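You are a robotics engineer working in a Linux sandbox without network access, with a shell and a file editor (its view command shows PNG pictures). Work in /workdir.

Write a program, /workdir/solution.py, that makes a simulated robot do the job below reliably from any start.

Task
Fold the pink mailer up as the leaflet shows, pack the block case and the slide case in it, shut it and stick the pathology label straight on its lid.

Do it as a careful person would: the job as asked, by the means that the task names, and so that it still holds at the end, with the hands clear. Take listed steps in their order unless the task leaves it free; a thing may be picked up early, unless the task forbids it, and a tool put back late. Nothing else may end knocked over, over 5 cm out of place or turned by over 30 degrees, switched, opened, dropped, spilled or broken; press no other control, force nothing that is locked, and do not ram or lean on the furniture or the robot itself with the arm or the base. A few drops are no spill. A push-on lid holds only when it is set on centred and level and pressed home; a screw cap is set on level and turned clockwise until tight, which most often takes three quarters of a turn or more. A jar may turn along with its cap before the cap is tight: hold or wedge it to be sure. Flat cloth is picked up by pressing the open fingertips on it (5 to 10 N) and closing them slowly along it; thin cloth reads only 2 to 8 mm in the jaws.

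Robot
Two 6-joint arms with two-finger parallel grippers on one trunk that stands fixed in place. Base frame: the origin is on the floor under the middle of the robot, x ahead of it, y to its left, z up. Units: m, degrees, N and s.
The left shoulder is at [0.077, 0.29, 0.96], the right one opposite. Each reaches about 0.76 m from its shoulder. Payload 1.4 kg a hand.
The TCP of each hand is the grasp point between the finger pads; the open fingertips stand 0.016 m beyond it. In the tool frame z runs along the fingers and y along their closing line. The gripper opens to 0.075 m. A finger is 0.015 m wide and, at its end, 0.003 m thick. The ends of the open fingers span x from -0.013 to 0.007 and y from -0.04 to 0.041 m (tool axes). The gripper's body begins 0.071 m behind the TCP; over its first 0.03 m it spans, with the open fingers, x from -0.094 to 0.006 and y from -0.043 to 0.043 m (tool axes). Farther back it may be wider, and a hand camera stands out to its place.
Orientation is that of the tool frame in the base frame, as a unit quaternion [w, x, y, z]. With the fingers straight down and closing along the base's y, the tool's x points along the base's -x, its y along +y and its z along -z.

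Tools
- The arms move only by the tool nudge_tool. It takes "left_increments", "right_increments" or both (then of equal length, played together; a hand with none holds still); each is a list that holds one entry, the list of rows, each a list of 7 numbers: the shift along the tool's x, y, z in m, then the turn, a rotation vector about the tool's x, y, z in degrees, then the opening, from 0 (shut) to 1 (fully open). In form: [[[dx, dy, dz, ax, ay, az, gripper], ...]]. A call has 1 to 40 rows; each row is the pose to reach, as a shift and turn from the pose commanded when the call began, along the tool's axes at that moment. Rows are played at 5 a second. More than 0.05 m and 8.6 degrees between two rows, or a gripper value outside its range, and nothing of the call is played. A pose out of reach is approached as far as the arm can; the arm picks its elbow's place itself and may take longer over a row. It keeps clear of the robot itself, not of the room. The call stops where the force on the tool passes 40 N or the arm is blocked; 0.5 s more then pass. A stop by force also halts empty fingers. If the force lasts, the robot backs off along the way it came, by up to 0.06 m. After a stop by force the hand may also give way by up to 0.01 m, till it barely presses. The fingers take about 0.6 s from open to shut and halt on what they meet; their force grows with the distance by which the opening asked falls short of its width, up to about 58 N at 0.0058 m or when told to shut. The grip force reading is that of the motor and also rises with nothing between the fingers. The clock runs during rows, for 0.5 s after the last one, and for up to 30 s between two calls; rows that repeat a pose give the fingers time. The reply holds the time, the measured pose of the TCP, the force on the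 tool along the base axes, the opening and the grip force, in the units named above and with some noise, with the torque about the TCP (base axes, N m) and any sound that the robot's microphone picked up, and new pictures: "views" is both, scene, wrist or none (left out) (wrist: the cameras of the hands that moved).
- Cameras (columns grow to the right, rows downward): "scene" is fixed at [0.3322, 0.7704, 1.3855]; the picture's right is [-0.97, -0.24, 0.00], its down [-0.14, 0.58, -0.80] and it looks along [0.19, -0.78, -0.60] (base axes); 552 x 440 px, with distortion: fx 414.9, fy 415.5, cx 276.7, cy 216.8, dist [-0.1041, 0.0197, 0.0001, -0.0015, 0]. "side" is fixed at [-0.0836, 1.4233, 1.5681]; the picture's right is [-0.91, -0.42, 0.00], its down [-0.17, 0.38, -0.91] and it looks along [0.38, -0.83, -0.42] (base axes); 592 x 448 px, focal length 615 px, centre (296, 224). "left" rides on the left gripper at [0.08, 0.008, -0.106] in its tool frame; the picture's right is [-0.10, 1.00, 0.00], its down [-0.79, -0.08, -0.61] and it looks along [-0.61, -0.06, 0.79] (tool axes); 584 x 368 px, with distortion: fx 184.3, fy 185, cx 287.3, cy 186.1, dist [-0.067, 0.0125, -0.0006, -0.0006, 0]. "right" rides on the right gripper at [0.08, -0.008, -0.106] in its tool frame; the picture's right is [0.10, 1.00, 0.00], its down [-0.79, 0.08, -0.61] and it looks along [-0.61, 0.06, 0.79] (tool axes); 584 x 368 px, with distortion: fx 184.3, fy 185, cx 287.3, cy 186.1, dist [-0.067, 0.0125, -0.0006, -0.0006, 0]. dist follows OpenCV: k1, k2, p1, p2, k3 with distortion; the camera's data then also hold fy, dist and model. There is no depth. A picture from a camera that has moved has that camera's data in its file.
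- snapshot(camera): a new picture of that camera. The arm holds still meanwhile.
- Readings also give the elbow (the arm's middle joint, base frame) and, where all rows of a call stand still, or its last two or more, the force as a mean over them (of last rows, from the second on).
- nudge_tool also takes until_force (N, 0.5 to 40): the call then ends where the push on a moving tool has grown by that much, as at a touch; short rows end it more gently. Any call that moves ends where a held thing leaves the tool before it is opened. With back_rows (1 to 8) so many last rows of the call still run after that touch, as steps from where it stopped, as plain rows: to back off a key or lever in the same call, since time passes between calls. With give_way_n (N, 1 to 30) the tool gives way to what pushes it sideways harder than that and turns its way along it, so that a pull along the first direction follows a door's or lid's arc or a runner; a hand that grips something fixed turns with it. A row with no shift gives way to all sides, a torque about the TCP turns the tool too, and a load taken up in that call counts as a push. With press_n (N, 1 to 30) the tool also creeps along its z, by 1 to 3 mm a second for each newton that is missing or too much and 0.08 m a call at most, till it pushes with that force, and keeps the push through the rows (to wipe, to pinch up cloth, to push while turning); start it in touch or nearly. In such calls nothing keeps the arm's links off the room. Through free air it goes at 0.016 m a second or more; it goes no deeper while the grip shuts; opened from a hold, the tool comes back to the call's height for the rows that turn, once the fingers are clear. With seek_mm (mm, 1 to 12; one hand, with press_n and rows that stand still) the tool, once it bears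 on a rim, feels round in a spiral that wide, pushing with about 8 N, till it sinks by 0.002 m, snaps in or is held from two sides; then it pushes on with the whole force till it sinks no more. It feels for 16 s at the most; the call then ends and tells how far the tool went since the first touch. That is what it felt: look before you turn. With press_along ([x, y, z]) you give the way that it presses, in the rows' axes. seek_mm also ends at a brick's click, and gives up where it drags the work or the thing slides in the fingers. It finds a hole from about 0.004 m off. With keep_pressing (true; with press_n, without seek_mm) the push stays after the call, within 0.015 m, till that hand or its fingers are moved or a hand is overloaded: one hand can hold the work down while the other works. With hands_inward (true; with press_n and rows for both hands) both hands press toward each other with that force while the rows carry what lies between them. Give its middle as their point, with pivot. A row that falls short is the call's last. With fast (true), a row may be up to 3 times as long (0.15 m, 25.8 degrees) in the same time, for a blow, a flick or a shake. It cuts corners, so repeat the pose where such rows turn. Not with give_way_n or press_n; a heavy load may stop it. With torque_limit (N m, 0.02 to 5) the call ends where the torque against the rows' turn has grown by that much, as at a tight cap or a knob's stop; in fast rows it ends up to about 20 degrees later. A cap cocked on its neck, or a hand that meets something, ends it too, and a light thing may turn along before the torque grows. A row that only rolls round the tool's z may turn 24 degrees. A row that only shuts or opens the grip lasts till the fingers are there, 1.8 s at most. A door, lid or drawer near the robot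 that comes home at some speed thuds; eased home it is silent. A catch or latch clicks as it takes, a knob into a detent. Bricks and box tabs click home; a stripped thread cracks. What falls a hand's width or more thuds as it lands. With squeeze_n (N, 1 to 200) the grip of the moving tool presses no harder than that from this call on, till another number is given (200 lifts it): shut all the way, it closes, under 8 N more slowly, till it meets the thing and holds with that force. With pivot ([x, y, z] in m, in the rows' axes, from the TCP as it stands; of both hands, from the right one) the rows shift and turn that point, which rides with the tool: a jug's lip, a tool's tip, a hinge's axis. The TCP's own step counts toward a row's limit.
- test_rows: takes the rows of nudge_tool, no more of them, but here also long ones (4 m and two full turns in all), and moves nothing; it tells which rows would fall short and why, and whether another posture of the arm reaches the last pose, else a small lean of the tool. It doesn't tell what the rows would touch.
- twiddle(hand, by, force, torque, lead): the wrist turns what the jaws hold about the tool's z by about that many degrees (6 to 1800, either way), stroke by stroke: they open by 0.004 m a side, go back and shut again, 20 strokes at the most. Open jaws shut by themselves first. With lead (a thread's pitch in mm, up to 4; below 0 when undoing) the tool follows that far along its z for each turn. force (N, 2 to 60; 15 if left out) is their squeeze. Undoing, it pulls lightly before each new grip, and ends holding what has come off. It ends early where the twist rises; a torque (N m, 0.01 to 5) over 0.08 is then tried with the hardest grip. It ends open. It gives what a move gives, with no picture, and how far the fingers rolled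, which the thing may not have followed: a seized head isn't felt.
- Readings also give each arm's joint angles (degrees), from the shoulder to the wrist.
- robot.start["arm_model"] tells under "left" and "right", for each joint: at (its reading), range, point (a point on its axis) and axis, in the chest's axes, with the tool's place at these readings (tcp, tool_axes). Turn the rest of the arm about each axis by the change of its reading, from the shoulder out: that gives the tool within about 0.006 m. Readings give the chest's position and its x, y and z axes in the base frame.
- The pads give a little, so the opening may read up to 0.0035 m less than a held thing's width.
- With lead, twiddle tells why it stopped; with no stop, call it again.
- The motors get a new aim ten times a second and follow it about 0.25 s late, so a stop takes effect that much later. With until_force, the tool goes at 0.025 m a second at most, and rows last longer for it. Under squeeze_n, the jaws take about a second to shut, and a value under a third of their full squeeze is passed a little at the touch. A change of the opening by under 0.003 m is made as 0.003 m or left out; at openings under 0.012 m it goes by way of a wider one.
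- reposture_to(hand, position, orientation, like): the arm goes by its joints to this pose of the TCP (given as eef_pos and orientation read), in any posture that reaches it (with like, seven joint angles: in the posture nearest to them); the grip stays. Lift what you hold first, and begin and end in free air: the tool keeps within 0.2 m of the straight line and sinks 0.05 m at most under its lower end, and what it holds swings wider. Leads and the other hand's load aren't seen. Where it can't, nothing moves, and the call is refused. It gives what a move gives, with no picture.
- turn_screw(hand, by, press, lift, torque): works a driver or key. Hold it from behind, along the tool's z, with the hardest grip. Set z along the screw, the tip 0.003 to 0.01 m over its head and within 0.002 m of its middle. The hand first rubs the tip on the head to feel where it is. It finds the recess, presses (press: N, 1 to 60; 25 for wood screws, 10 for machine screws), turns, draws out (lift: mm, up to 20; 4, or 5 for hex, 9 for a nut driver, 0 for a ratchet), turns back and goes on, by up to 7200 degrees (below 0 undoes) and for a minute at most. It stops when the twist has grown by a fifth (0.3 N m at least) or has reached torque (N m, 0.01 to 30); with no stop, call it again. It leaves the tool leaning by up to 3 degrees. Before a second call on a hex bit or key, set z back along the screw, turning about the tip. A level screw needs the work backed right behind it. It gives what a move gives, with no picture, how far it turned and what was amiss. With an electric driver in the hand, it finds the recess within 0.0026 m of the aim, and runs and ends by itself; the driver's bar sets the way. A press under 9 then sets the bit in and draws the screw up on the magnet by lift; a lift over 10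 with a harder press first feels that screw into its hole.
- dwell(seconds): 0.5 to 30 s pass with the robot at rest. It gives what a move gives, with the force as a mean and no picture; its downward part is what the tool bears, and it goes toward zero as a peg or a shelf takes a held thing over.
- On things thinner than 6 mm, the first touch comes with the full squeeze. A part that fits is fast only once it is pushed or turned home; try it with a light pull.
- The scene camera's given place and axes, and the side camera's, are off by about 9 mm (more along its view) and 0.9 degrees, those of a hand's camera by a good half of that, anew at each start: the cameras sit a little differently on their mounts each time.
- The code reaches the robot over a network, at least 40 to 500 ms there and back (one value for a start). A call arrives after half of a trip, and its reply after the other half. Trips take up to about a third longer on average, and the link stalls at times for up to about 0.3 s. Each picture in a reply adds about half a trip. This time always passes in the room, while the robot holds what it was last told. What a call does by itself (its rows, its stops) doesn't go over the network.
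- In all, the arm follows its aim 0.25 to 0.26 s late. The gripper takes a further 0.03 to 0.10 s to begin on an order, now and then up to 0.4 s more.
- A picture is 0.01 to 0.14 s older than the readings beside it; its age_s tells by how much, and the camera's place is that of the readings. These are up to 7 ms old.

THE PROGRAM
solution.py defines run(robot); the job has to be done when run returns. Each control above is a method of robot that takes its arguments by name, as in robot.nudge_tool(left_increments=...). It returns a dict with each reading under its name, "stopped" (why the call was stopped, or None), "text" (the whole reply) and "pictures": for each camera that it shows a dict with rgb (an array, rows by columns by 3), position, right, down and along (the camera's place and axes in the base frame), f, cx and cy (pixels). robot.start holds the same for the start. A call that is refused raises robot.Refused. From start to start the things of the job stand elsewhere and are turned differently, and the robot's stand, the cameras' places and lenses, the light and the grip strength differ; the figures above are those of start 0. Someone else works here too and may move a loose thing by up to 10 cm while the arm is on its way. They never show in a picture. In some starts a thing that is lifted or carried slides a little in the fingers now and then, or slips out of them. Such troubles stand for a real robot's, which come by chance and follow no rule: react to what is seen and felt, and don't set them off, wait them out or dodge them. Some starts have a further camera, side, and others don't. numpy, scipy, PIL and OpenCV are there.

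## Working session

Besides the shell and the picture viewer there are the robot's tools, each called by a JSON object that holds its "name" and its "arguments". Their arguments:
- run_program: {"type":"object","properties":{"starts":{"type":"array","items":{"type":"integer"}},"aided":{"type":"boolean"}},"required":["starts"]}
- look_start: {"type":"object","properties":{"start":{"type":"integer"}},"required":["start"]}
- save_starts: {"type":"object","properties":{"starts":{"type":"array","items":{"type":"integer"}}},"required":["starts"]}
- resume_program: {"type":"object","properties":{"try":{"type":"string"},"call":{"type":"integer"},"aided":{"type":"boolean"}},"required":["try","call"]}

Start 0 reads:
time: 0.0
left_eef_pos: [0.3051, 0.1374, 0.9637]
left_orientation: [0.003, 0.003, 1.0, 0.002]
left_ft_force: [-0.1, 0.6, -0.2]
left_ft_torque: [-0.02, 0.01, 0.0]
left_grip_width: 0.0749
left_grip_force: 0.1
left_joint angles: [29.6, 12.9, 0.0, 93.8, 73.1, 90.3, 29.2]
left_elbow: [0.1291, 0.2609, 1.217]
right_eef_pos: [0.2638, -0.4605, 1.0155]
right_orientation: [-0.002, 0.004, 1.0, -0.005]
right_ft_force: [0.4, 0.1, -0.1]
right_ft_torque: [-0.02, -0.01, 0.0]
right_grip_width: 0.0749
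right_grip_force: 0.1
right_joint angles: [-32.7, 5.4, 0.0, 90.9, 83.6, 90.6, -32.2]
right_elbow: [0.0979, -0.324, 1.2231]
chest position: [0.0001, 0.0002, 0.9598]
chest axes: [[1.0, 0.0, 0.0], [0.0, 1.0, 0.0], [0.0, 0.0, 1.0]]
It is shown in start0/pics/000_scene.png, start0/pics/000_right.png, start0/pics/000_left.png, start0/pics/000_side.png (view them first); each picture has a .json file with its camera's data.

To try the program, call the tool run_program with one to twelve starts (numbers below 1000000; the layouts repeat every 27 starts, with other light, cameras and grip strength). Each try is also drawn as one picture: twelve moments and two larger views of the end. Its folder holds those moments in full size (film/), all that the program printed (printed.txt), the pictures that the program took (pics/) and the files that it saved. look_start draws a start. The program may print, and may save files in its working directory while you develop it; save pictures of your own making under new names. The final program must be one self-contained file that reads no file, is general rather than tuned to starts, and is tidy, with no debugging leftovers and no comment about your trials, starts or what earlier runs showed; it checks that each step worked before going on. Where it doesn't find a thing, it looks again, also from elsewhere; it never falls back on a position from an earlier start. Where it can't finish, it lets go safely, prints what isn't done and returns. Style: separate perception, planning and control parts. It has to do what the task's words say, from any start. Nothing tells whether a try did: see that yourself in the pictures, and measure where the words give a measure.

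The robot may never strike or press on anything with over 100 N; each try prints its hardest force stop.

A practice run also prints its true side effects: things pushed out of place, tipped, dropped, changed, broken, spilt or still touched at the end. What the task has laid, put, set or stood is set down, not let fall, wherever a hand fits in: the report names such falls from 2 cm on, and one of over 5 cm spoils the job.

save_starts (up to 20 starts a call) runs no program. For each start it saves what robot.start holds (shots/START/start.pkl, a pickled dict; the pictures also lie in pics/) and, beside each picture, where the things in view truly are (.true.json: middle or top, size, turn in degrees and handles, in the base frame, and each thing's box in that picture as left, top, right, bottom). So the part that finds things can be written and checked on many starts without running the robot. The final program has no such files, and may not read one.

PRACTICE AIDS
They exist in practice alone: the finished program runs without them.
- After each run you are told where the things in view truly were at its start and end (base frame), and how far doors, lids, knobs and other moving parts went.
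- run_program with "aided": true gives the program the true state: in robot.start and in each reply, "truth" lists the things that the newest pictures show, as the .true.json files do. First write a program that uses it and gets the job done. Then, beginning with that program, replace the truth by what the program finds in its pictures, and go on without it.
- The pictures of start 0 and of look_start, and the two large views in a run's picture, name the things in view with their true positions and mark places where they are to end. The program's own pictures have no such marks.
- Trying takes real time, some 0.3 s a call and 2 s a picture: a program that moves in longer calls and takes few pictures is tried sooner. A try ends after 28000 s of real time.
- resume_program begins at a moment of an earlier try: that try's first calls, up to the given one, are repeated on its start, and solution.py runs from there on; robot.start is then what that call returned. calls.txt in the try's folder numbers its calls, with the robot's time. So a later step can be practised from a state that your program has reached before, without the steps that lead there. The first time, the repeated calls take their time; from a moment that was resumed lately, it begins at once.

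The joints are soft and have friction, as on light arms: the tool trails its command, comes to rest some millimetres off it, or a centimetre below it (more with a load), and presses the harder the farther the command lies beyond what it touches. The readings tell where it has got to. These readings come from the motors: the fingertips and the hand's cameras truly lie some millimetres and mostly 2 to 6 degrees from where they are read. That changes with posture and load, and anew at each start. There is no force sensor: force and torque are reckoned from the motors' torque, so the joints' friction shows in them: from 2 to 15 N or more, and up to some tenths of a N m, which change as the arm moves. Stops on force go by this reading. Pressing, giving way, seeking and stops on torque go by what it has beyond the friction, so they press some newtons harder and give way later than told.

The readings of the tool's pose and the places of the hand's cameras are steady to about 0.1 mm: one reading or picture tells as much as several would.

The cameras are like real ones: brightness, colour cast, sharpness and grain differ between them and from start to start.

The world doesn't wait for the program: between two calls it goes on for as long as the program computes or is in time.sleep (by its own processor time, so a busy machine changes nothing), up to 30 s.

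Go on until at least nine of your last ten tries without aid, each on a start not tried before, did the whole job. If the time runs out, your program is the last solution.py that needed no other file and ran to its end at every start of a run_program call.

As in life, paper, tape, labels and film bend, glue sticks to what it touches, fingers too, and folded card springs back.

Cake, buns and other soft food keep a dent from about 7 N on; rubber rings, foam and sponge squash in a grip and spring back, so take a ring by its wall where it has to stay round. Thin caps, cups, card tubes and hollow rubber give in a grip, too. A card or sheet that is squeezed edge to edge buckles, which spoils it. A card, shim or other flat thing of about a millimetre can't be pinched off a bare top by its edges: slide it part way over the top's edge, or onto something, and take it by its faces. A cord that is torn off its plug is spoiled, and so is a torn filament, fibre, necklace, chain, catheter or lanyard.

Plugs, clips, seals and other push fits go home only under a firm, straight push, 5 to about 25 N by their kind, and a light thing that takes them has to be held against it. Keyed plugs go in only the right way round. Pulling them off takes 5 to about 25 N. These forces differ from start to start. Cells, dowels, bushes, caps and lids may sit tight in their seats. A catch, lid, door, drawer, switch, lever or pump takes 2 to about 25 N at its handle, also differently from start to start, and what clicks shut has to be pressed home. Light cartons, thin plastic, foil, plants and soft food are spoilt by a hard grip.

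```bash
cd /workdir; ls -laR . | head -60; cat start0/pics/*.json; nproc; free -g
```

```text
.:
total 16
drwxr-xr-x  4 agent agent 4096 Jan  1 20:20 .
drwxr-xr-x 22 root  root  4096 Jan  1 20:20 ..
drwxr-xr-x  2 agent agent 4096 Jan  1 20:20 pics
drwxr-xr-x  3 agent agent 4096 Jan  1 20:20 start0

./pics:
total 8
drwxr-xr-x 2 agent agent 4096 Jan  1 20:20 .
drwxr-xr-x 4 agent agent 4096 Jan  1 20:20 ..

./start0:
total 12
drwxr-xr-x 3 agent agent 4096 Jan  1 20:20 .
drwxr-xr-x 4 agent agent 4096 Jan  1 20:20 ..
drwxr-xr-x 2 agent agent 4096 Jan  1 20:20 pics

./start0/pics:
total 1456
drwxr-xr-x 2 agent agent   4096 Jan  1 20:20 .
drwxr-xr-x 3 agent agent   4096 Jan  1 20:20 ..
-rw-r--r-- 1 agent agent    276 Jan  1  1970 000_left.json
-rw-r--r-- 1 agent agent 302197 Jan  1  1970 000_left.png
-rw-r--r-- 1 agent agent    277 Jan  1  1970 000_right.json
-rw-r--r-- 1 agent agent 329178 Jan  1  1970 000_right.png
-rw-r--r-- 1 agent agent    276 Jan  1  1970 000_scene.json
-rw-r--r-- 1 agent agent 420986 Jan  1  1970 000_scene.png
-rw-r--r-- 1 agent agent    200 Jan  1  1970 000_side.json
-rw-r--r-- 1 agent agent 408200 Jan  1  1970 000_side.png
{"position": [0.2246, 0.145, 1.0694], "right": [0.1037, 0.9946, 0.0036], "down": [0.7831, -0.084, 0.6162], "along": [0.6132, -0.0611, -0.7876], "f": 184.3, "cx": 287.3, "cy": 186.1, "fy": 185.0, "dist": [-0.067, 0.0125, -0.0006, -0.0006, 0], "model": "radial", "age_s": 0.045}{"position": [0.184, -0.4659, 1.1238], "right": [-0.0886, 0.9961, -0.0098], "down": [0.7896, 0.0762, 0.6088], "along": [0.6071, 0.0462, -0.7932], "f": 184.3, "cx": 287.3, "cy": 186.1, "fy": 185.0, "dist": [-0.067, 0.0125, -0.0006, -0.0006, 0], "model": "radial", "age_s": 0.03}{"position": [0.3322, 0.7704, 1.3855], "right": [-0.9719, -0.2355, 0.0], "down": [-0.141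, 0.582, -0.8009], "along": [0.1886, -0.7783, -0.5989], "f": 414.9, "cx": 276.7, "cy": 216.8, "fy": 415.5, "dist": [-0.1041, 0.0197, 0.0001, -0.0015, 0], "model": "radial", "age_s": 0.078}{"position": [-0.0836, 1.4233, 1.5681], "right": [-0.9092, -0.4163, 0.0], "down": [-0.1746, 0.3815, -0.9077], "along": [0.3779, -0.8254, -0.4195], "f": 615.4, "cx": 296.0, "cy": 224.0, "age_s": 0.096}2
               total        used        free      shared  buff/cache   available
Mem:               3           0           3           0           0           3
Swap:              0           0           0
```

View /workdir/start0/pics/000_scene.png

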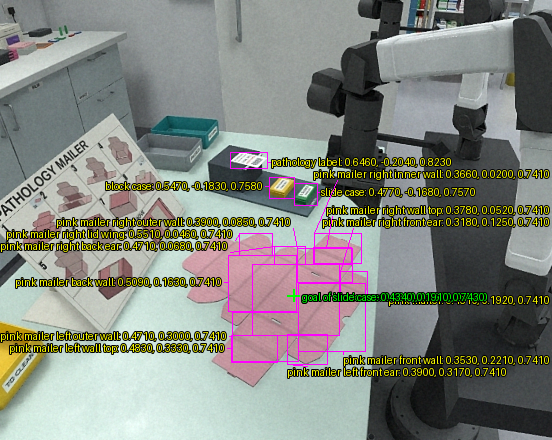

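View /workdir/start0/pics/000_right.png

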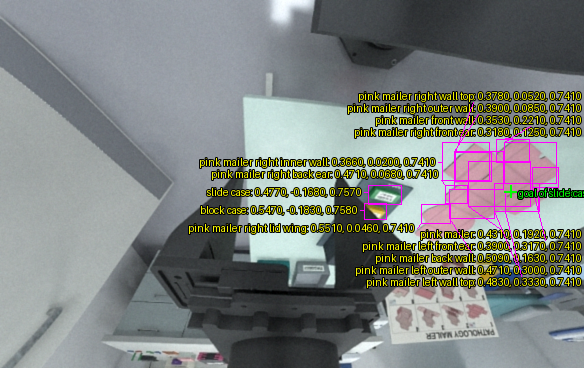

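View /workdir/start0/pics/000_left.png

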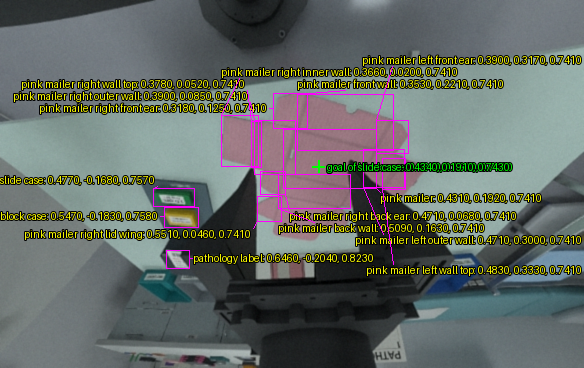

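View /workdir/start0/pics/000_side.png

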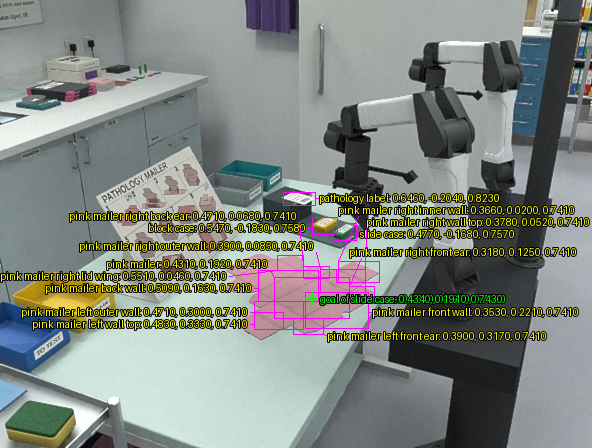

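{"name": "save_starts", "arguments": {"starts": [0,1,2,3,4,5,6,7,8,9,10,11,12,13,14,15,16,17,18,19]}}

```text
shots/0: start.pkl, pics/000_scene.true.json, pics/000_right.true.json, pics/000_left.true.json, pics/000_side.true.json
shots/1: start.pkl, pics/000_scene.true.json, pics/000_right.true.json, pics/000_left.true.json, pics/000_side.true.json
shots/2: start.pkl, pics/000_scene.true.json, pics/000_right.true.json, pics/000_left.true.json, pics/000_side.true.json
shots/3: start.pkl, pics/000_scene.true.json, pics/000_right.true.json, pics/000_left.true.json, pics/000_side.true.json
shots/4: start.pkl, pics/000_scene.true.json, pics/000_right.true.json, pics/000_left.true.json, pics/000_side.true.json
shots/5: start.pkl, pics/000_scene.true.json, pics/000_right.true.json, pics/000_left.true.json, pics/000_side.true.json
shots/6: start.pkl, pics/000_scene.true.json, pics/000_right.true.json, pics/000_left.true.json, pics/000_side.true.json
shots/7: start.pkl, pics/000_scene.true.json, pics/000_right.true.json, pics/000_left.true.json, pics/000_side.true.json
shots/8: start.pkl, pics/000_scene.true.json, pics/000_right.true.json, pics/000_left.true.json, pics/000_side.true.json
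shots/9: start.pkl, pics/000_scene.true.json, pics/000_right.true.json, pics/000_left.true.json, pics/000_side.true.json
shots/10: start.pkl, pics/000_scene.true.json, pics/000_right.true.json, pics/000_left.true.json, pics/000_side.true.json
shots/11: start.pkl, pics/000_scene.true.json, pics/000_right.true.json, pics/000_left.true.json, pics/000_side.true.json
shots/12: start.pkl, pics/000_scene.true.json, pics/000_right.true.json, pics/000_left.true.json, pics/000_side.true.json
shots/13: start.pkl, pics/000_scene.true.json, pics/000_right.true.json, pics/000_left.true.json, pics/000_side.true.json
shots/14: start.pkl, pics/000_scene.true.json, pics/000_right.true.json, pics/000_left.true.json, pics/000_side.true.json
shots/15: start.pkl, pics/000_scene.true.json, pics/000_right.true.json, pics/000_left.true.json, pics/000_side.true.json
shots/16: start.pkl, pics/000_scene.true.json, pics/000_right.true.json, pics/000_left.true.json, pics/000_side.true.json
shots/17: start.pkl, pics/000_scene.true.json, pics/000_right.true.json, pics/000_left.true.json, pics/000_side.true.json
shots/18: start.pkl, pics/000_scene.true.json, pics/000_right.true.json, pics/000_left.true.json, pics/000_side.true.json
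shots/19: start.pkl, pics/000_scene.true.json, pics/000_right.true.json, pics/000_left.true.json, pics/000_side.true.json
```

{"name": "save_starts", "arguments": {"starts": [20,21,22,23,24,25,26]}}

```text
shots/20: start.pkl, pics/000_scene.true.json, pics/000_right.true.json, pics/000_left.true.json, pics/000_side.true.json
shots/21: start.pkl, pics/000_scene.true.json, pics/000_right.true.json, pics/000_left.true.json, pics/000_side.true.json
shots/22: start.pkl, pics/000_scene.true.json, pics/000_right.true.json, pics/000_left.true.json, pics/000_side.true.json
shots/23: start.pkl, pics/000_scene.true.json, pics/000_right.true.json, pics/000_left.true.json, pics/000_side.true.json
shots/24: start.pkl, pics/000_scene.true.json, pics/000_right.true.json, pics/000_left.true.json, pics/000_side.true.json
shots/25: start.pkl, pics/000_scene.true.json, pics/000_right.true.json, pics/000_left.true.json, pics/000_side.true.json
shots/26: start.pkl, pics/000_scene.true.json, pics/000_right.true.json, pics/000_left.true.json, pics/000_side.true.json
```

```bash
cd /workdir; ls shots/0 shots/0/pics; cat shots/0/pics/000_scene.true.json; python3 -c "
import pickle
s=pickle.load(open('shots/0/start.pkl','rb'))
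for k,v in s.items():
    if k!='pictures': print(k, v)
"; python3 -V; pip list 2>/dev/null
```

```text
shots/0:
pics
start.pkl

shots/0/pics:
000_left.json
000_left.png
000_left.true.json
000_right.json
000_right.png
000_right.true.json
000_scene.json
000_scene.png
000_scene.true.json
000_side.json
000_side.png
000_side.true.json
{"time_s": 0.0, "things": [{"name": "pink mailer", "centre": [0.431, 0.192, 0.741], "size": [0.166, 0.103, 0.003], "yaw": -110.0, "tilt": 0, "foot_top_z": [0.74, 0.743], "box": [252, 264, 339, 335]}, {"name": "block case", "centre": [0.547, -0.183, 0.758], "size": [0.072, 0.046, 0.02], "yaw": -102.0, "tilt": 0, "foot_top_z": [0.748, 0.768], "box": [269, 177, 294, 198]}, {"name": "pink mailer inside", "top": [0.434, 0.191, 0.743], "size": [0.122, 0.076], "yaw": -110.0}, {"name": "slide case", "centre": [0.477, -0.168, 0.757], "size": [0.084, 0.032, 0.018], "yaw": -102.0, "tilt": 0, "foot_top_z": [0.748, 0.766], "box": [294, 183, 317, 205]}, {"name": "pathology label", "centre": [0.646, -0.204, 0.823], "size": [0.06, 0.085, 0.0], "yaw": -102.0, "tilt": 0, "foot_top_z": [0.822, 0.824], "box": [230, 152, 267, 168]}, {"name": "pink mailer right front ear", "centre": [0.318, 0.125, 0.741], "handles": [[0.316, 0.108, 0.741]], "moves": "turns", "axis": [-0.94, 0.35, 0.0], "pivot": [0.324, 0.147, 0.741], "now": -0.0, "shut_open": [90.0, 0.0], "box": [340, 271, 367, 295]}, {"name": "pink mailer front wall", "centre": [0.353, 0.221, 0.741], "moves": "turns", "axis": [0.35, 0.94, 0.0], "pivot": [0.382, 0.21, 0.741], "now": 0.0, "shut_open": [90.0, 0.0], "box": [298, 283, 365, 351]}, {"name": "pink mailer right outer wall", "centre": [0.39, 0.085, 0.741], "moves": "turns", "axis": [-0.94, 0.35, 0.0], "pivot": [0.401, 0.114, 0.741], "now": -0.0, "shut_open":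 [90.0, 0.0], "box": [297, 248, 352, 282]}, {"name": "pink mailer right wall top", "centre": [0.378, 0.052, 0.741], "moves": "turns", "axis": [-0.94, 0.35, 0.0], "pivot": [0.379, 0.055, 0.741], "now": -0.0, "shut_open": [90.0, 0.0], "box": [313, 247, 351, 264]}, {"name": "pink mailer right inner wall", "centre": [0.366, 0.02, 0.741], "handles": [[0.358, -0.002, 0.741]], "moves": "turns", "axis": [-0.94, 0.35, 0.0], "pivot": [0.377, 0.049, 0.741], "now": -0.0, "shut_open": [90.0, 0.0], "box": [314, 233, 361, 263]}, {"name": "pink mailer right back ear", "centre": [0.471, 0.068, 0.741], "handles": [[0.462, 0.053, 0.741]], "moves": "turns", "axis": [-0.94, 0.35, 0.0], "pivot": [0.481, 0.088, 0.741], "now": 0.0, "shut_open": [90.0, 0.0], "box": [274, 246, 305, 264]}, {"name": "pink mailer left front ear", "centre": [0.39, 0.317, 0.741], "handles": [[0.4, 0.331, 0.741]], "moves": "turns", "axis": [0.94, -0.35, 0.0], "pivot": [0.38, 0.296, 0.741], "now": -0.0, "shut_open": [90.0, 0.0], "box": [287, 334, 327, 364]}, {"name": "pink mailer back wall", "centre": [0.509, 0.163, 0.741], "moves": "turns", "axis": [-0.35, -0.94, 0.0], "pivot": [0.479, 0.174, 0.741], "now": -0.0, "shut_open": [90.0, 0.0], "box": [228, 255, 296, 311]}, {"name": "pink mailer left outer wall", "centre": [0.471, 0.3, 0.741], "moves": "turns", "axis": [0.94, -0.35, 0.0], "pivot": [0.46, 0.27, 0.741], "now": -0.0, "shut_open": [90.0, 0.0], "box": [232, 312, 298, 361]}, {"name": "pink mailer right lid wing", "centre": [0.551, 0.046, 0.741], "handles": [[0.552, 0.021, 0.741]], "moves": "turns", "axis": [-0.94, 0.35, 0.0], "pivot": [0.558, 0.068, 0.741], "now": 0.0, "shut_open": [90.0, 0.0], "box": [239, 233, 272, 255]}, {"name": "pink mailer left wall top", "centre": [0.483, 0.333, 0.741], "moves": "turns", "axis":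 [0.94, -0.35, 0.0], "pivot": [0.482, 0.329, 0.741], "now": -0.0, "shut_open": [90.0, 0.0], "box": [231, 335, 277, 362]}]}stopped None
text time: 0.0
left_eef_pos: [0.3051, 0.1374, 0.9637]
left_orientation: [0.003, 0.003, 1.0, 0.002]
left_ft_force: [-0.1, 0.6, -0.2]
left_ft_torque: [-0.02, 0.01, 0.0]
left_grip_width: 0.0749
left_grip_force: 0.1
left_joint angles: [29.6, 12.9, 0.0, 93.8, 73.1, 90.3, 29.2]
left_elbow: [0.1291, 0.2609, 1.217]
right_eef_pos: [0.2638, -0.4605, 1.0155]
right_orientation: [-0.002, 0.004, 1.0, -0.005]
right_ft_force: [0.4, 0.1, -0.1]
right_ft_torque: [-0.02, -0.01, 0.0]
right_grip_width: 0.0749
right_grip_force: 0.1
right_joint angles: [-32.7, 5.4, 0.0, 90.9, 83.6, 90.6, -32.2]
right_elbow: [0.0979, -0.324, 1.2231]
chest position: [0.0001, 0.0002, 0.9598]
chest axes: [[1.0, 0.0, 0.0], [0.0, 1.0, 0.0], [0.0, 0.0, 1.0]]
time 0.0
left_eef_pos [0.3051, 0.1374, 0.9637]
left_orientation [0.003, 0.003, 1.0, 0.002]
left_ft_force [-0.1, 0.6, -0.2]
left_ft_torque [-0.02, 0.01, 0.0]
left_grip_width 0.0749
left_grip_force 0.1
left_joint angles [29.6, 12.9, 0.0, 93.8, 73.1, 90.3, 29.2]
left_elbow [0.1291, 0.2609, 1.217]
right_eef_pos [0.2638, -0.4605, 1.0155]
right_orientation [-0.002, 0.004, 1.0, -0.005]
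right_ft_force [0.4, 0.1, -0.1]
right_ft_torque [-0.02, -0.01, 0.0]
right_grip_width 0.0749
right_grip_force 0.1
right_joint angles [-32.7, 5.4, 0.0, 90.9, 83.6, 90.6, -32.2]
right_elbow [0.0979, -0.324, 1.2231]
chest position [0.0001, 0.0002, 0.9598]
chest axes [[1.0, 0.0, 0.0], [0.0, 1.0, 0.0], [0.0, 0.0, 1.0]]
arm_model {'left': {'at': [29.57, 12.91, 0.0, 93.84, 73.06, 90.3, 29.23], 'range': [[-148.0, 173.0], [-88.0, 118.0], [0.0, 0.0], [2.0, 175.0], [-88.0, 88.0], [2.0, 178.0], [-118.0, 118.0]], 'point': [[0.06, 0.3, -0.0409], [0.0774, 0.2901, 0.0], [0.0774, 0.2901, 0.0], [0.1287, 0.261, 0.2573], [0.3477, 0.1367, 0.2442], [0.3823, 0.1171, 0.1703], [0.3482, 0.1367, 0.1349]], 'axis': [[0.0, 0.0, -1.0], [0.4935, 0.8697, 0.0], [0.0, 0.0, 0.0], [0.4935, 0.8697, 0.0], [0.4935, 0.8697, 0.0], [0.8697, -0.4935, 0.0034], [-0.0055, -0.0028, 1.0]], 'slides': [False, False, False, False, False, False, False], 'tcp': [0.3049, 0.1373, 0.0036], 'tool_axes': [[-1.0, 0.0059, -0.0055], [0.0059, 1.0, 0.0029], [0.0055, 0.0028, -1.0]]}, 'right': {'at': [-32.65, 5.37, 0.0, 90.88, 83.58, 90.58, -32.18], 'range': [[-148.0, 173.0], [-88.0, 118.0], [0.0, 0.0], [2.0, 175.0], [-88.0, 88.0], [2.0, 178.0], [-118.0, 118.0]], 'point': [[0.06, -0.3, -0.0409], [0.0769, -0.3108, 0.0], [0.0769, -0.3108, 0.0], [0.0977, -0.3241, 0.2628], [0.3082, -0.459, 0.2958], [0.3416, -0.4805, 0.2219], [0.3083, -0.4595, 0.1865]], 'axis': [[0.0, 0.0, 1.0], [0.5396, 0.8419, 0.0], [0.0, 0.0, 0.0], [0.5396, 0.8419, 0.0], [0.5396, 0.8419, 0.0], [-0.8419, 0.5396, -0.0029], [-0.003, -0.0101, -0.9999]], 'slides': [False, False, False, False, False, False, False], 'tcp': [0.2639, -0.4605, 0.0556], 'tool_axes': [[-1.0, 0.0083, 0.0029], [0.0083, 0.9999, -0.0101], [-0.003, -0.0101, -0.9999]]}}
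Python 3.13.15
```

```bash
cd /workdir; python3 -c "
import numpy, scipy, cv2, PIL; print(numpy.__version__, scipy.__version__, cv2.__version__, PIL.__version__)
try:
    import matplotlib; print('mpl')
except Exception as e: print(e)
try:
    import mujoco; print('mj')
except Exception as e: print(e)
"
python3 - <<'E'
import json,glob
for s in range(27):
    th={}
    for c in ['scene','left','right','side']:
        try:
            d=json.load(open(f'shots/{s}/pics/000_{c}.true.json'))
        except Exception as e: continue
        for t in d['things']: th[t['name']]=t
    print(s, end=' ')
    for n in ['pink mailer','block case','slide case','pathology label']:
        t=th.get(n)
        if t: print(n[:5], t['centre'], t['size'], t['yaw'], end=' | ')
    print()
    if s<3: print(list(th))
E
```

```text
2.3.5 1.16.1 4.12.0 12.3.0
No module named 'matplotlib'
mj
0 pink  [0.431, 0.192, 0.741] [0.166, 0.103, 0.003] -110.0 | block [0.547, -0.183, 0.758] [0.072, 0.046, 0.02] -102.0 | slide [0.477, -0.168, 0.757] [0.084, 0.032, 0.018] -102.0 | patho [0.646, -0.204, 0.823] [0.06, 0.085, 0.0] -102.0 | 
['pink mailer', 'block case', 'pink mailer inside', 'slide case', 'pathology label', 'pink mailer right front ear', 'pink mailer front wall', 'pink mailer right outer wall', 'pink mailer right wall top', 'pink mailer right inner wall', 'pink mailer right back ear', 'pink mailer left front ear', 'pink mailer back wall', 'pink mailer left outer wall', 'pink mailer right lid wing', 'pink mailer left wall top']
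1 pink  [0.478, 0.057, 0.741] [0.166, 0.103, 0.003] -112.0 | block [0.638, -0.224, 0.758] [0.072, 0.046, 0.02] -95.0 | slide [0.566, -0.217, 0.757] [0.084, 0.032, 0.018] -95.0 | patho [0.738, -0.233, 0.823] [0.06, 0.085, 0.0] -95.0 | 
['pink mailer', 'block case', 'pink mailer inside', 'slide case', 'pathology label', 'pink mailer right front ear', 'pink mailer front wall', 'pink mailer right inner wall', 'pink mailer right wall top', 'pink mailer left front ear', 'pink mailer right outer wall', 'pink mailer right back ear', 'pink mailer left outer wall', 'pink mailer back wall', 'pink mailer left wall top', 'pink mailer right lid wing']
2 pink  [0.404, 0.277, 0.741] [0.166, 0.103, 0.003] -104.0 | block [0.47, -0.11, 0.758] [0.072, 0.046, 0.02] -90.0 | slide [0.398, -0.11, 0.757] [0.084, 0.032, 0.018] -90.0 | patho [0.571, -0.11, 0.823] [0.06, 0.085, 0.0] -90.0 | 
['pink mailer', 'block case', 'pink mailer inside', 'slide case', 'pathology label', 'pink mailer right front ear', 'pink mailer right wall top', 'pink mailer right outer wall', 'pink mailer right inner wall', 'pink mailer front wall', 'pink mailer right back ear', 'pink mailer back wall', 'pink mailer left front ear', 'pink mailer right lid wing', 'pink mailer left outer wall', 'pink mailer lid']
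3 pink  [0.431, 0.208, 0.741] [0.166, 0.103, 0.003] -58.0 | block [0.554, -0.137, 0.758] [0.072, 0.046, 0.02] -96.0 | slide [0.482, -0.129, 0.757] [0.084, 0.032, 0.018] -96.0 | patho [0.654, -0.148, 0.823] [0.06, 0.085, 0.0] -96.0 | 
4 pink  [0.402, 0.119, 0.741] [0.166, 0.103, 0.003] 5.0 | block [0.466, -0.225, 0.758] [0.072, 0.046, 0.02] -89.0 | slide [0.394, -0.226, 0.757] [0.084, 0.032, 0.018] -89.0 | patho [0.566, -0.223, 0.823] [0.06, 0.085, 0.0] -89.0 | 
5 pink  [0.383, -0.009, 0.741] [0.166, 0.103, 0.003] -105.0 | block [0.532, -0.299, 0.758] [0.072, 0.046, 0.02] -90.0 | slide [0.46, -0.299, 0.757] [0.084, 0.032, 0.018] -90.0 | patho [0.633, -0.298, 0.823] [0.06, 0.085, 0.0] -90.0 | 
6 pink  [0.417, 0.056, 0.741] [0.166, 0.103, 0.003] -106.0 | block [0.577, -0.292, 0.758] [0.072, 0.046, 0.02] -93.0 | slide [0.505, -0.289, 0.757] [0.084, 0.032, 0.018] -93.0 | patho [0.677, -0.298, 0.823] [0.06, 0.085, 0.0] -93.0 | 
7 pink  [0.344, 0.199, 0.741] [0.166, 0.103, 0.003] -131.0 | block [0.474, -0.135, 0.758] [0.072, 0.046, 0.02] -91.0 | slide [0.402, -0.134, 0.757] [0.084, 0.032, 0.018] -91.0 | patho [0.574, -0.137, 0.823] [0.06, 0.085, 0.0] -91.0 | 
8 pink  [0.486, 0.223, 0.741] [0.166, 0.103, 0.003] 144.0 | block [0.52, -0.16, 0.758] [0.072, 0.046, 0.02] -90.0 | slide [0.448, -0.16, 0.757] [0.084, 0.032, 0.018] -90.0 | patho [0.621, -0.16, 0.823] [0.06, 0.085, 0.0] -90.0 | 
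9 pink  [0.484, 0.245, 0.741] [0.166, 0.103, 0.003] -58.0 | block [0.637, -0.127, 0.758] [0.072, 0.046, 0.02] -98.0 | slide [0.565, -0.117, 0.757] [0.084, 0.032, 0.018] -98.0 | patho [0.736, -0.141, 0.823] [0.06, 0.085, 0.0] -98.0 | 
10 pink  [0.475, -0.003, 0.741] [0.166, 0.103, 0.003] -89.0 | block [0.593, -0.292, 0.758] [0.072, 0.046, 0.02] -86.0 | slide [0.522, -0.298, 0.757] [0.084, 0.032, 0.018] -86.0 | patho [0.694, -0.285, 0.823] [0.06, 0.085, 0.0] -86.0 | 
11 pink  [0.439, 0.167, 0.741] [0.166, 0.103, 0.003] -85.0 | block [0.511, -0.188, 0.758] [0.072, 0.046, 0.02] -97.0 | slide [0.44, -0.18, 0.757] [0.084, 0.032, 0.018] -97.0 | patho [0.611, -0.2, 0.823] [0.06, 0.085, 0.0] -97.0 | 
12 pink  [0.377, 0.054, 0.741] [0.166, 0.103, 0.003] -109.0 | block [0.556, -0.238, 0.758] [0.072, 0.046, 0.02] -97.0 | slide [0.485, -0.23, 0.757] [0.084, 0.032, 0.018] -97.0 | patho [0.656, -0.25, 0.823] [0.06, 0.085, 0.0] -97.0 | 
13 pink  [0.445, 0.091, 0.741] [0.166, 0.103, 0.003] -153.0 | block [0.542, -0.276, 0.758] [0.072, 0.046, 0.02] -93.0 | slide [0.47, -0.272, 0.757] [0.084, 0.032, 0.018] -93.0 | patho [0.643, -0.282, 0.823] [0.06, 0.085, 0.0] -93.0 | 
14 pink  [0.414, 0.156, 0.741] [0.166, 0.103, 0.003] -43.0 | block [0.542, -0.242, 0.758] [0.072, 0.046, 0.02] -85.0 | slide [0.47, -0.248, 0.757] [0.084, 0.032, 0.018] -85.0 | patho [0.642, -0.232, 0.823] [0.06, 0.085, 0.0] -85.0 | 
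15 pink  [0.445, 0.106, 0.741] [0.166, 0.103, 0.003] -87.0 | block [0.567, -0.24, 0.758] [0.072, 0.046, 0.02] -94.0 | slide [0.495, -0.234, 0.757] [0.084, 0.032, 0.018] -94.0 | patho [0.667, -0.248, 0.823] [0.06, 0.085, 0.0] -94.0 | 
16 pink  [0.475, 0.225, 0.741] [0.166, 0.103, 0.003] -80.0 | block [0.612, -0.126, 0.758] [0.072, 0.046, 0.02] -99.0 | slide [0.541, -0.115, 0.757] [0.084, 0.032, 0.018] -99.0 | patho [0.712, -0.142, 0.823] [0.06, 0.085, 0.0] -99.0 | 
17 pink  [0.415, -0.028, 0.741] [0.166, 0.103, 0.003] 53.0 | block [0.54, -0.28, 0.758] [0.072, 0.046, 0.02] -88.0 | slide [0.468, -0.281, 0.757] [0.084, 0.032, 0.018] -88.0 | patho [0.641, -0.277, 0.823] [0.06, 0.085, 0.0] -88.0 | 
18 pink  [0.447, 0.179, 0.741] [0.166, 0.103, 0.003] -105.0 | block [0.562, -0.149, 0.758] [0.072, 0.046, 0.02] -87.0 | slide [0.49, -0.153, 0.757] [0.084, 0.032, 0.018] -87.0 | patho [0.662, -0.143, 0.823] [0.06, 0.085, 0.0] -87.0 | 
19 pink  [0.388, 0.221, 0.741] [0.166, 0.103, 0.003] -87.0 | block [0.466, -0.186, 0.758] [0.072, 0.046, 0.02] -86.0 | slide [0.394, -0.191, 0.757] [0.084, 0.032, 0.018] -86.0 | patho [0.566, -0.179, 0.823] [0.06, 0.085, 0.0] -86.0 | 
20 pink  [0.389, 0.033, 0.741] [0.166, 0.103, 0.003] -87.0 | block [0.563, -0.236, 0.758] [0.072, 0.046, 0.02] -87.0 | slide [0.491, -0.24, 0.757] [0.084, 0.032, 0.018] -87.0 | patho [0.664, -0.231, 0.823] [0.06, 0.085, 0.0] -87.0 | 
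21 pink  [0.395, 0.099, 0.741] [0.166, 0.103, 0.003] -76.0 | block [0.528, -0.238, 0.758] [0.072, 0.046, 0.02] -86.0 | slide [0.456, -0.243, 0.757] [0.084, 0.032, 0.018] -86.0 | patho [0.628, -0.232, 0.823] [0.06, 0.085, 0.0] -86.0 | 
22 pink  [0.371, 0.142, 0.741] [0.166, 0.103, 0.003] -62.0 | block [0.481, -0.243, 0.758] [0.072, 0.046, 0.02] -96.0 | slide [0.409, -0.235, 0.757] [0.084, 0.032, 0.018] -96.0 | patho [0.581, -0.254, 0.823] [0.06, 0.085, 0.0] -96.0 | 
23 pink  [0.454, 0.133, 0.741] [0.166, 0.103, 0.003] -138.0 | block [0.527, -0.247, 0.758] [0.072, 0.046, 0.02] -86.0 | slide [0.455, -0.252, 0.757] [0.084, 0.032, 0.018] -86.0 | patho [0.627, -0.241, 0.823] [0.06, 0.085, 0.0] -86.0 | 
24 pink  [0.487, 0.24, 0.741] [0.166, 0.103, 0.003] -67.0 | block [0.583, -0.13, 0.758] [0.072, 0.046, 0.02] -97.0 | slide [0.511, -0.121, 0.757] [0.084, 0.032, 0.018] -97.0 | patho [0.683, -0.141, 0.823] [0.06, 0.085, 0.0] -97.0 | 
25 pink  [0.371, 0.222, 0.741] [0.166, 0.103, 0.003] -115.0 | block [0.528, -0.182, 0.758] [0.072, 0.046, 0.02] -86.0 | slide [0.456, -0.187, 0.757] [0.084, 0.032, 0.018] -86.0 | patho [0.628, -0.176, 0.823] [0.06, 0.085, 0.0] -86.0 | 
26 pink  [0.478, 0.182, 0.741] [0.166, 0.103, 0.003] -104.0 | block [0.624, -0.191, 0.758] [0.072, 0.046, 0.02] -100.0 | slide [0.553, -0.179, 0.757] [0.084, 0.032, 0.018] -100.0 | patho [0.723, -0.209, 0.823] [0.06, 0.085, 0.0] -100.0 | 
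```

```bash
cd /workdir; mkdir -p v; python3 - <<'E'
from PIL import Image
im=Image.open('shots/0/pics/000_scene.png'); im.resize((1656,1320),Image.LANCZOS).save('v/a.png')
im=Image.open('shots/0/pics/000_left.png'); im.resize((1752,1104),Image.LANCZOS).save('v/b.png')
E
```

```text
(no output)
```

View /workdir/v/a.png

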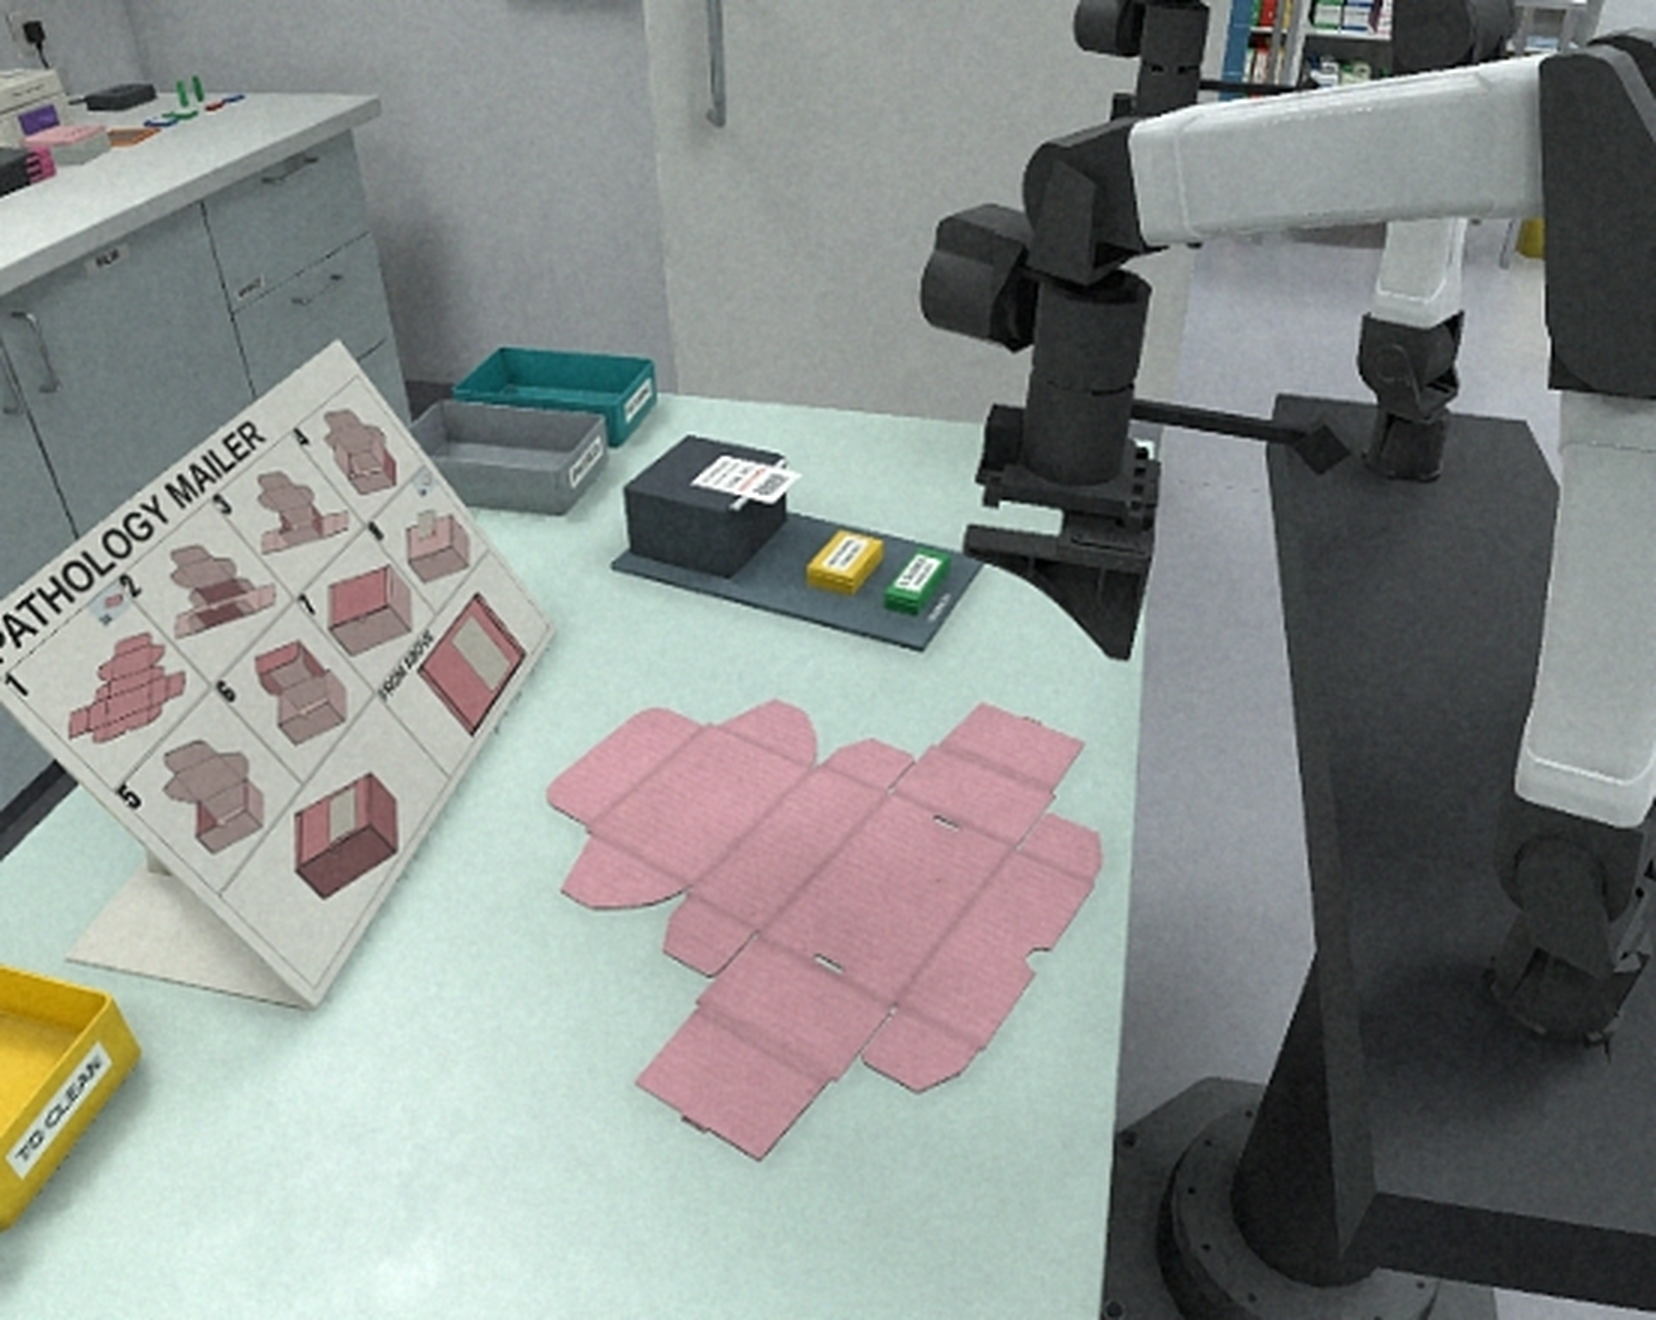

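View /workdir/v/b.png

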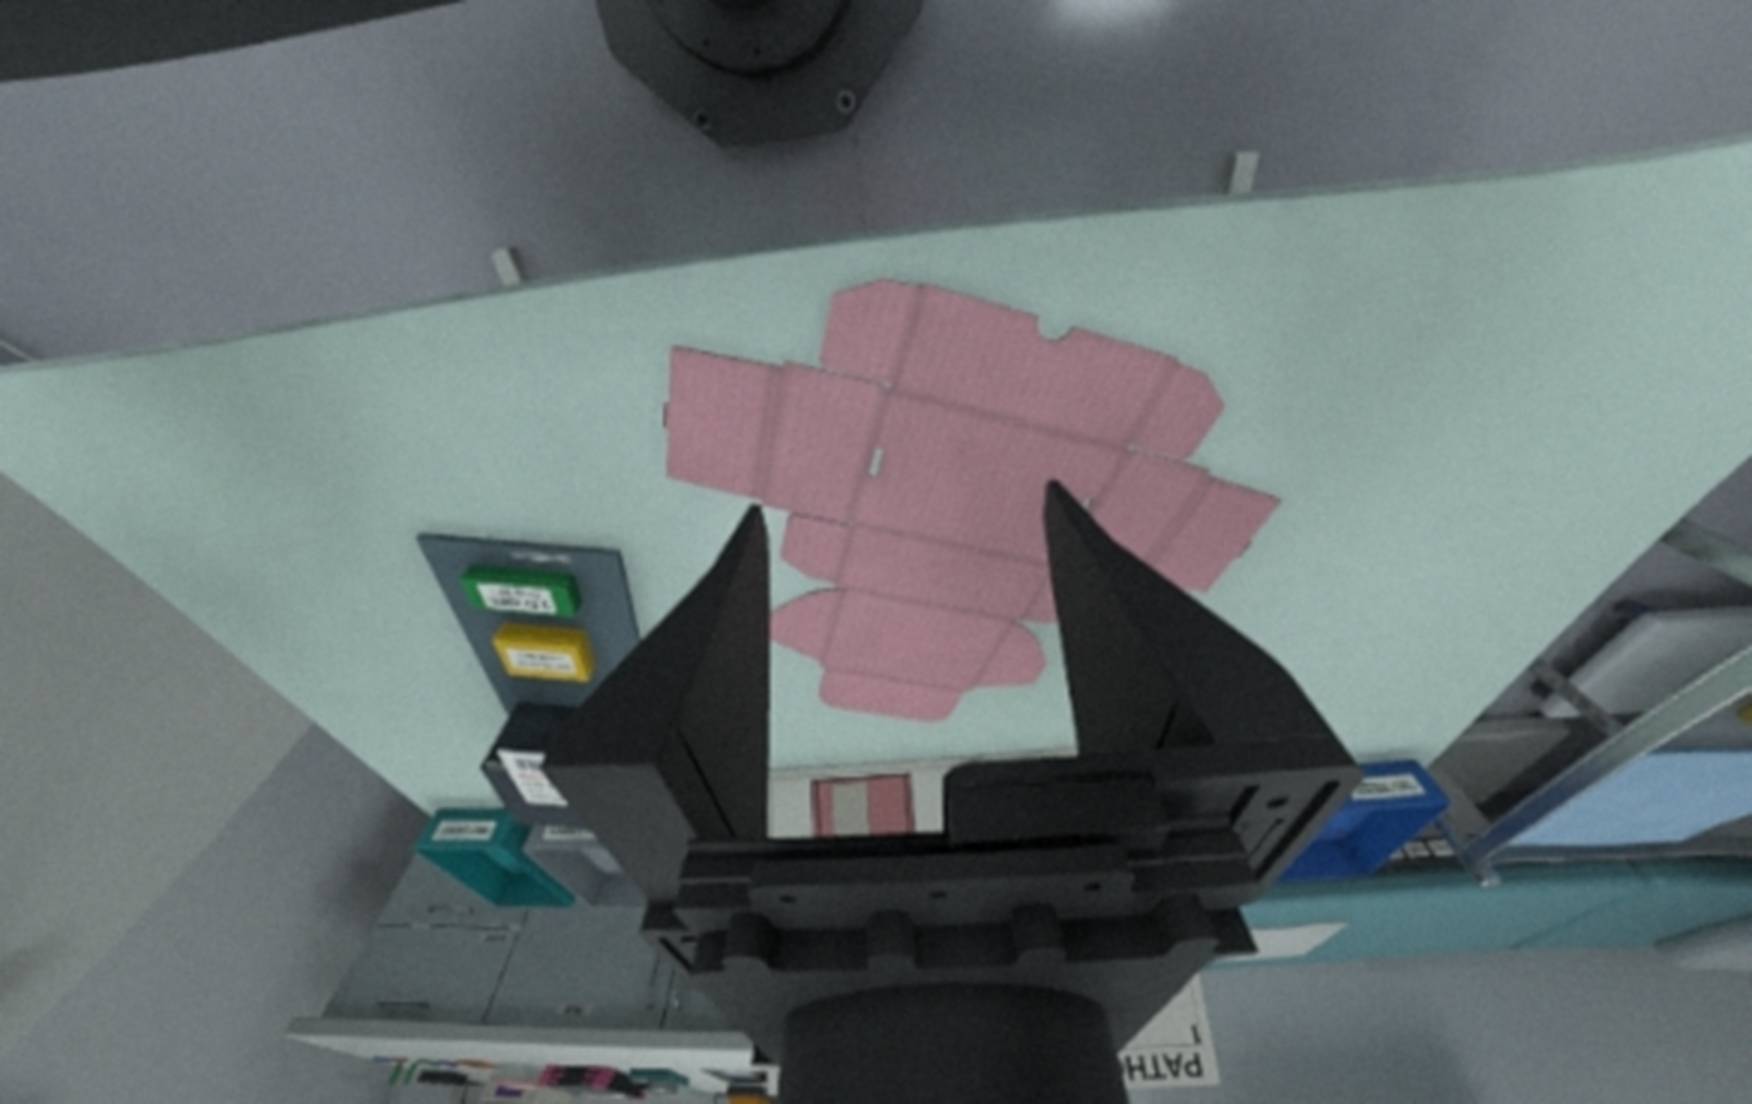

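```bash
cd /workdir; python3 - <<'E'
from PIL import Image, ImageDraw
for k in range(3):
    W=Image.new('RGB',(552*3,440*3))
    for i in range(9):
        s=k*9+i
        im=Image.open(f'shots/{s}/pics/000_scene.png').convert('RGB')
        ImageDraw.Draw(im).text((5,5),str(s)+' '+str(im.size),fill=(255,0,0))
        W.paste(im,((i%3)*552,(i//3)*440))
    W.save(f'v/m{k}.png')
E
```

```text
(no output)
```

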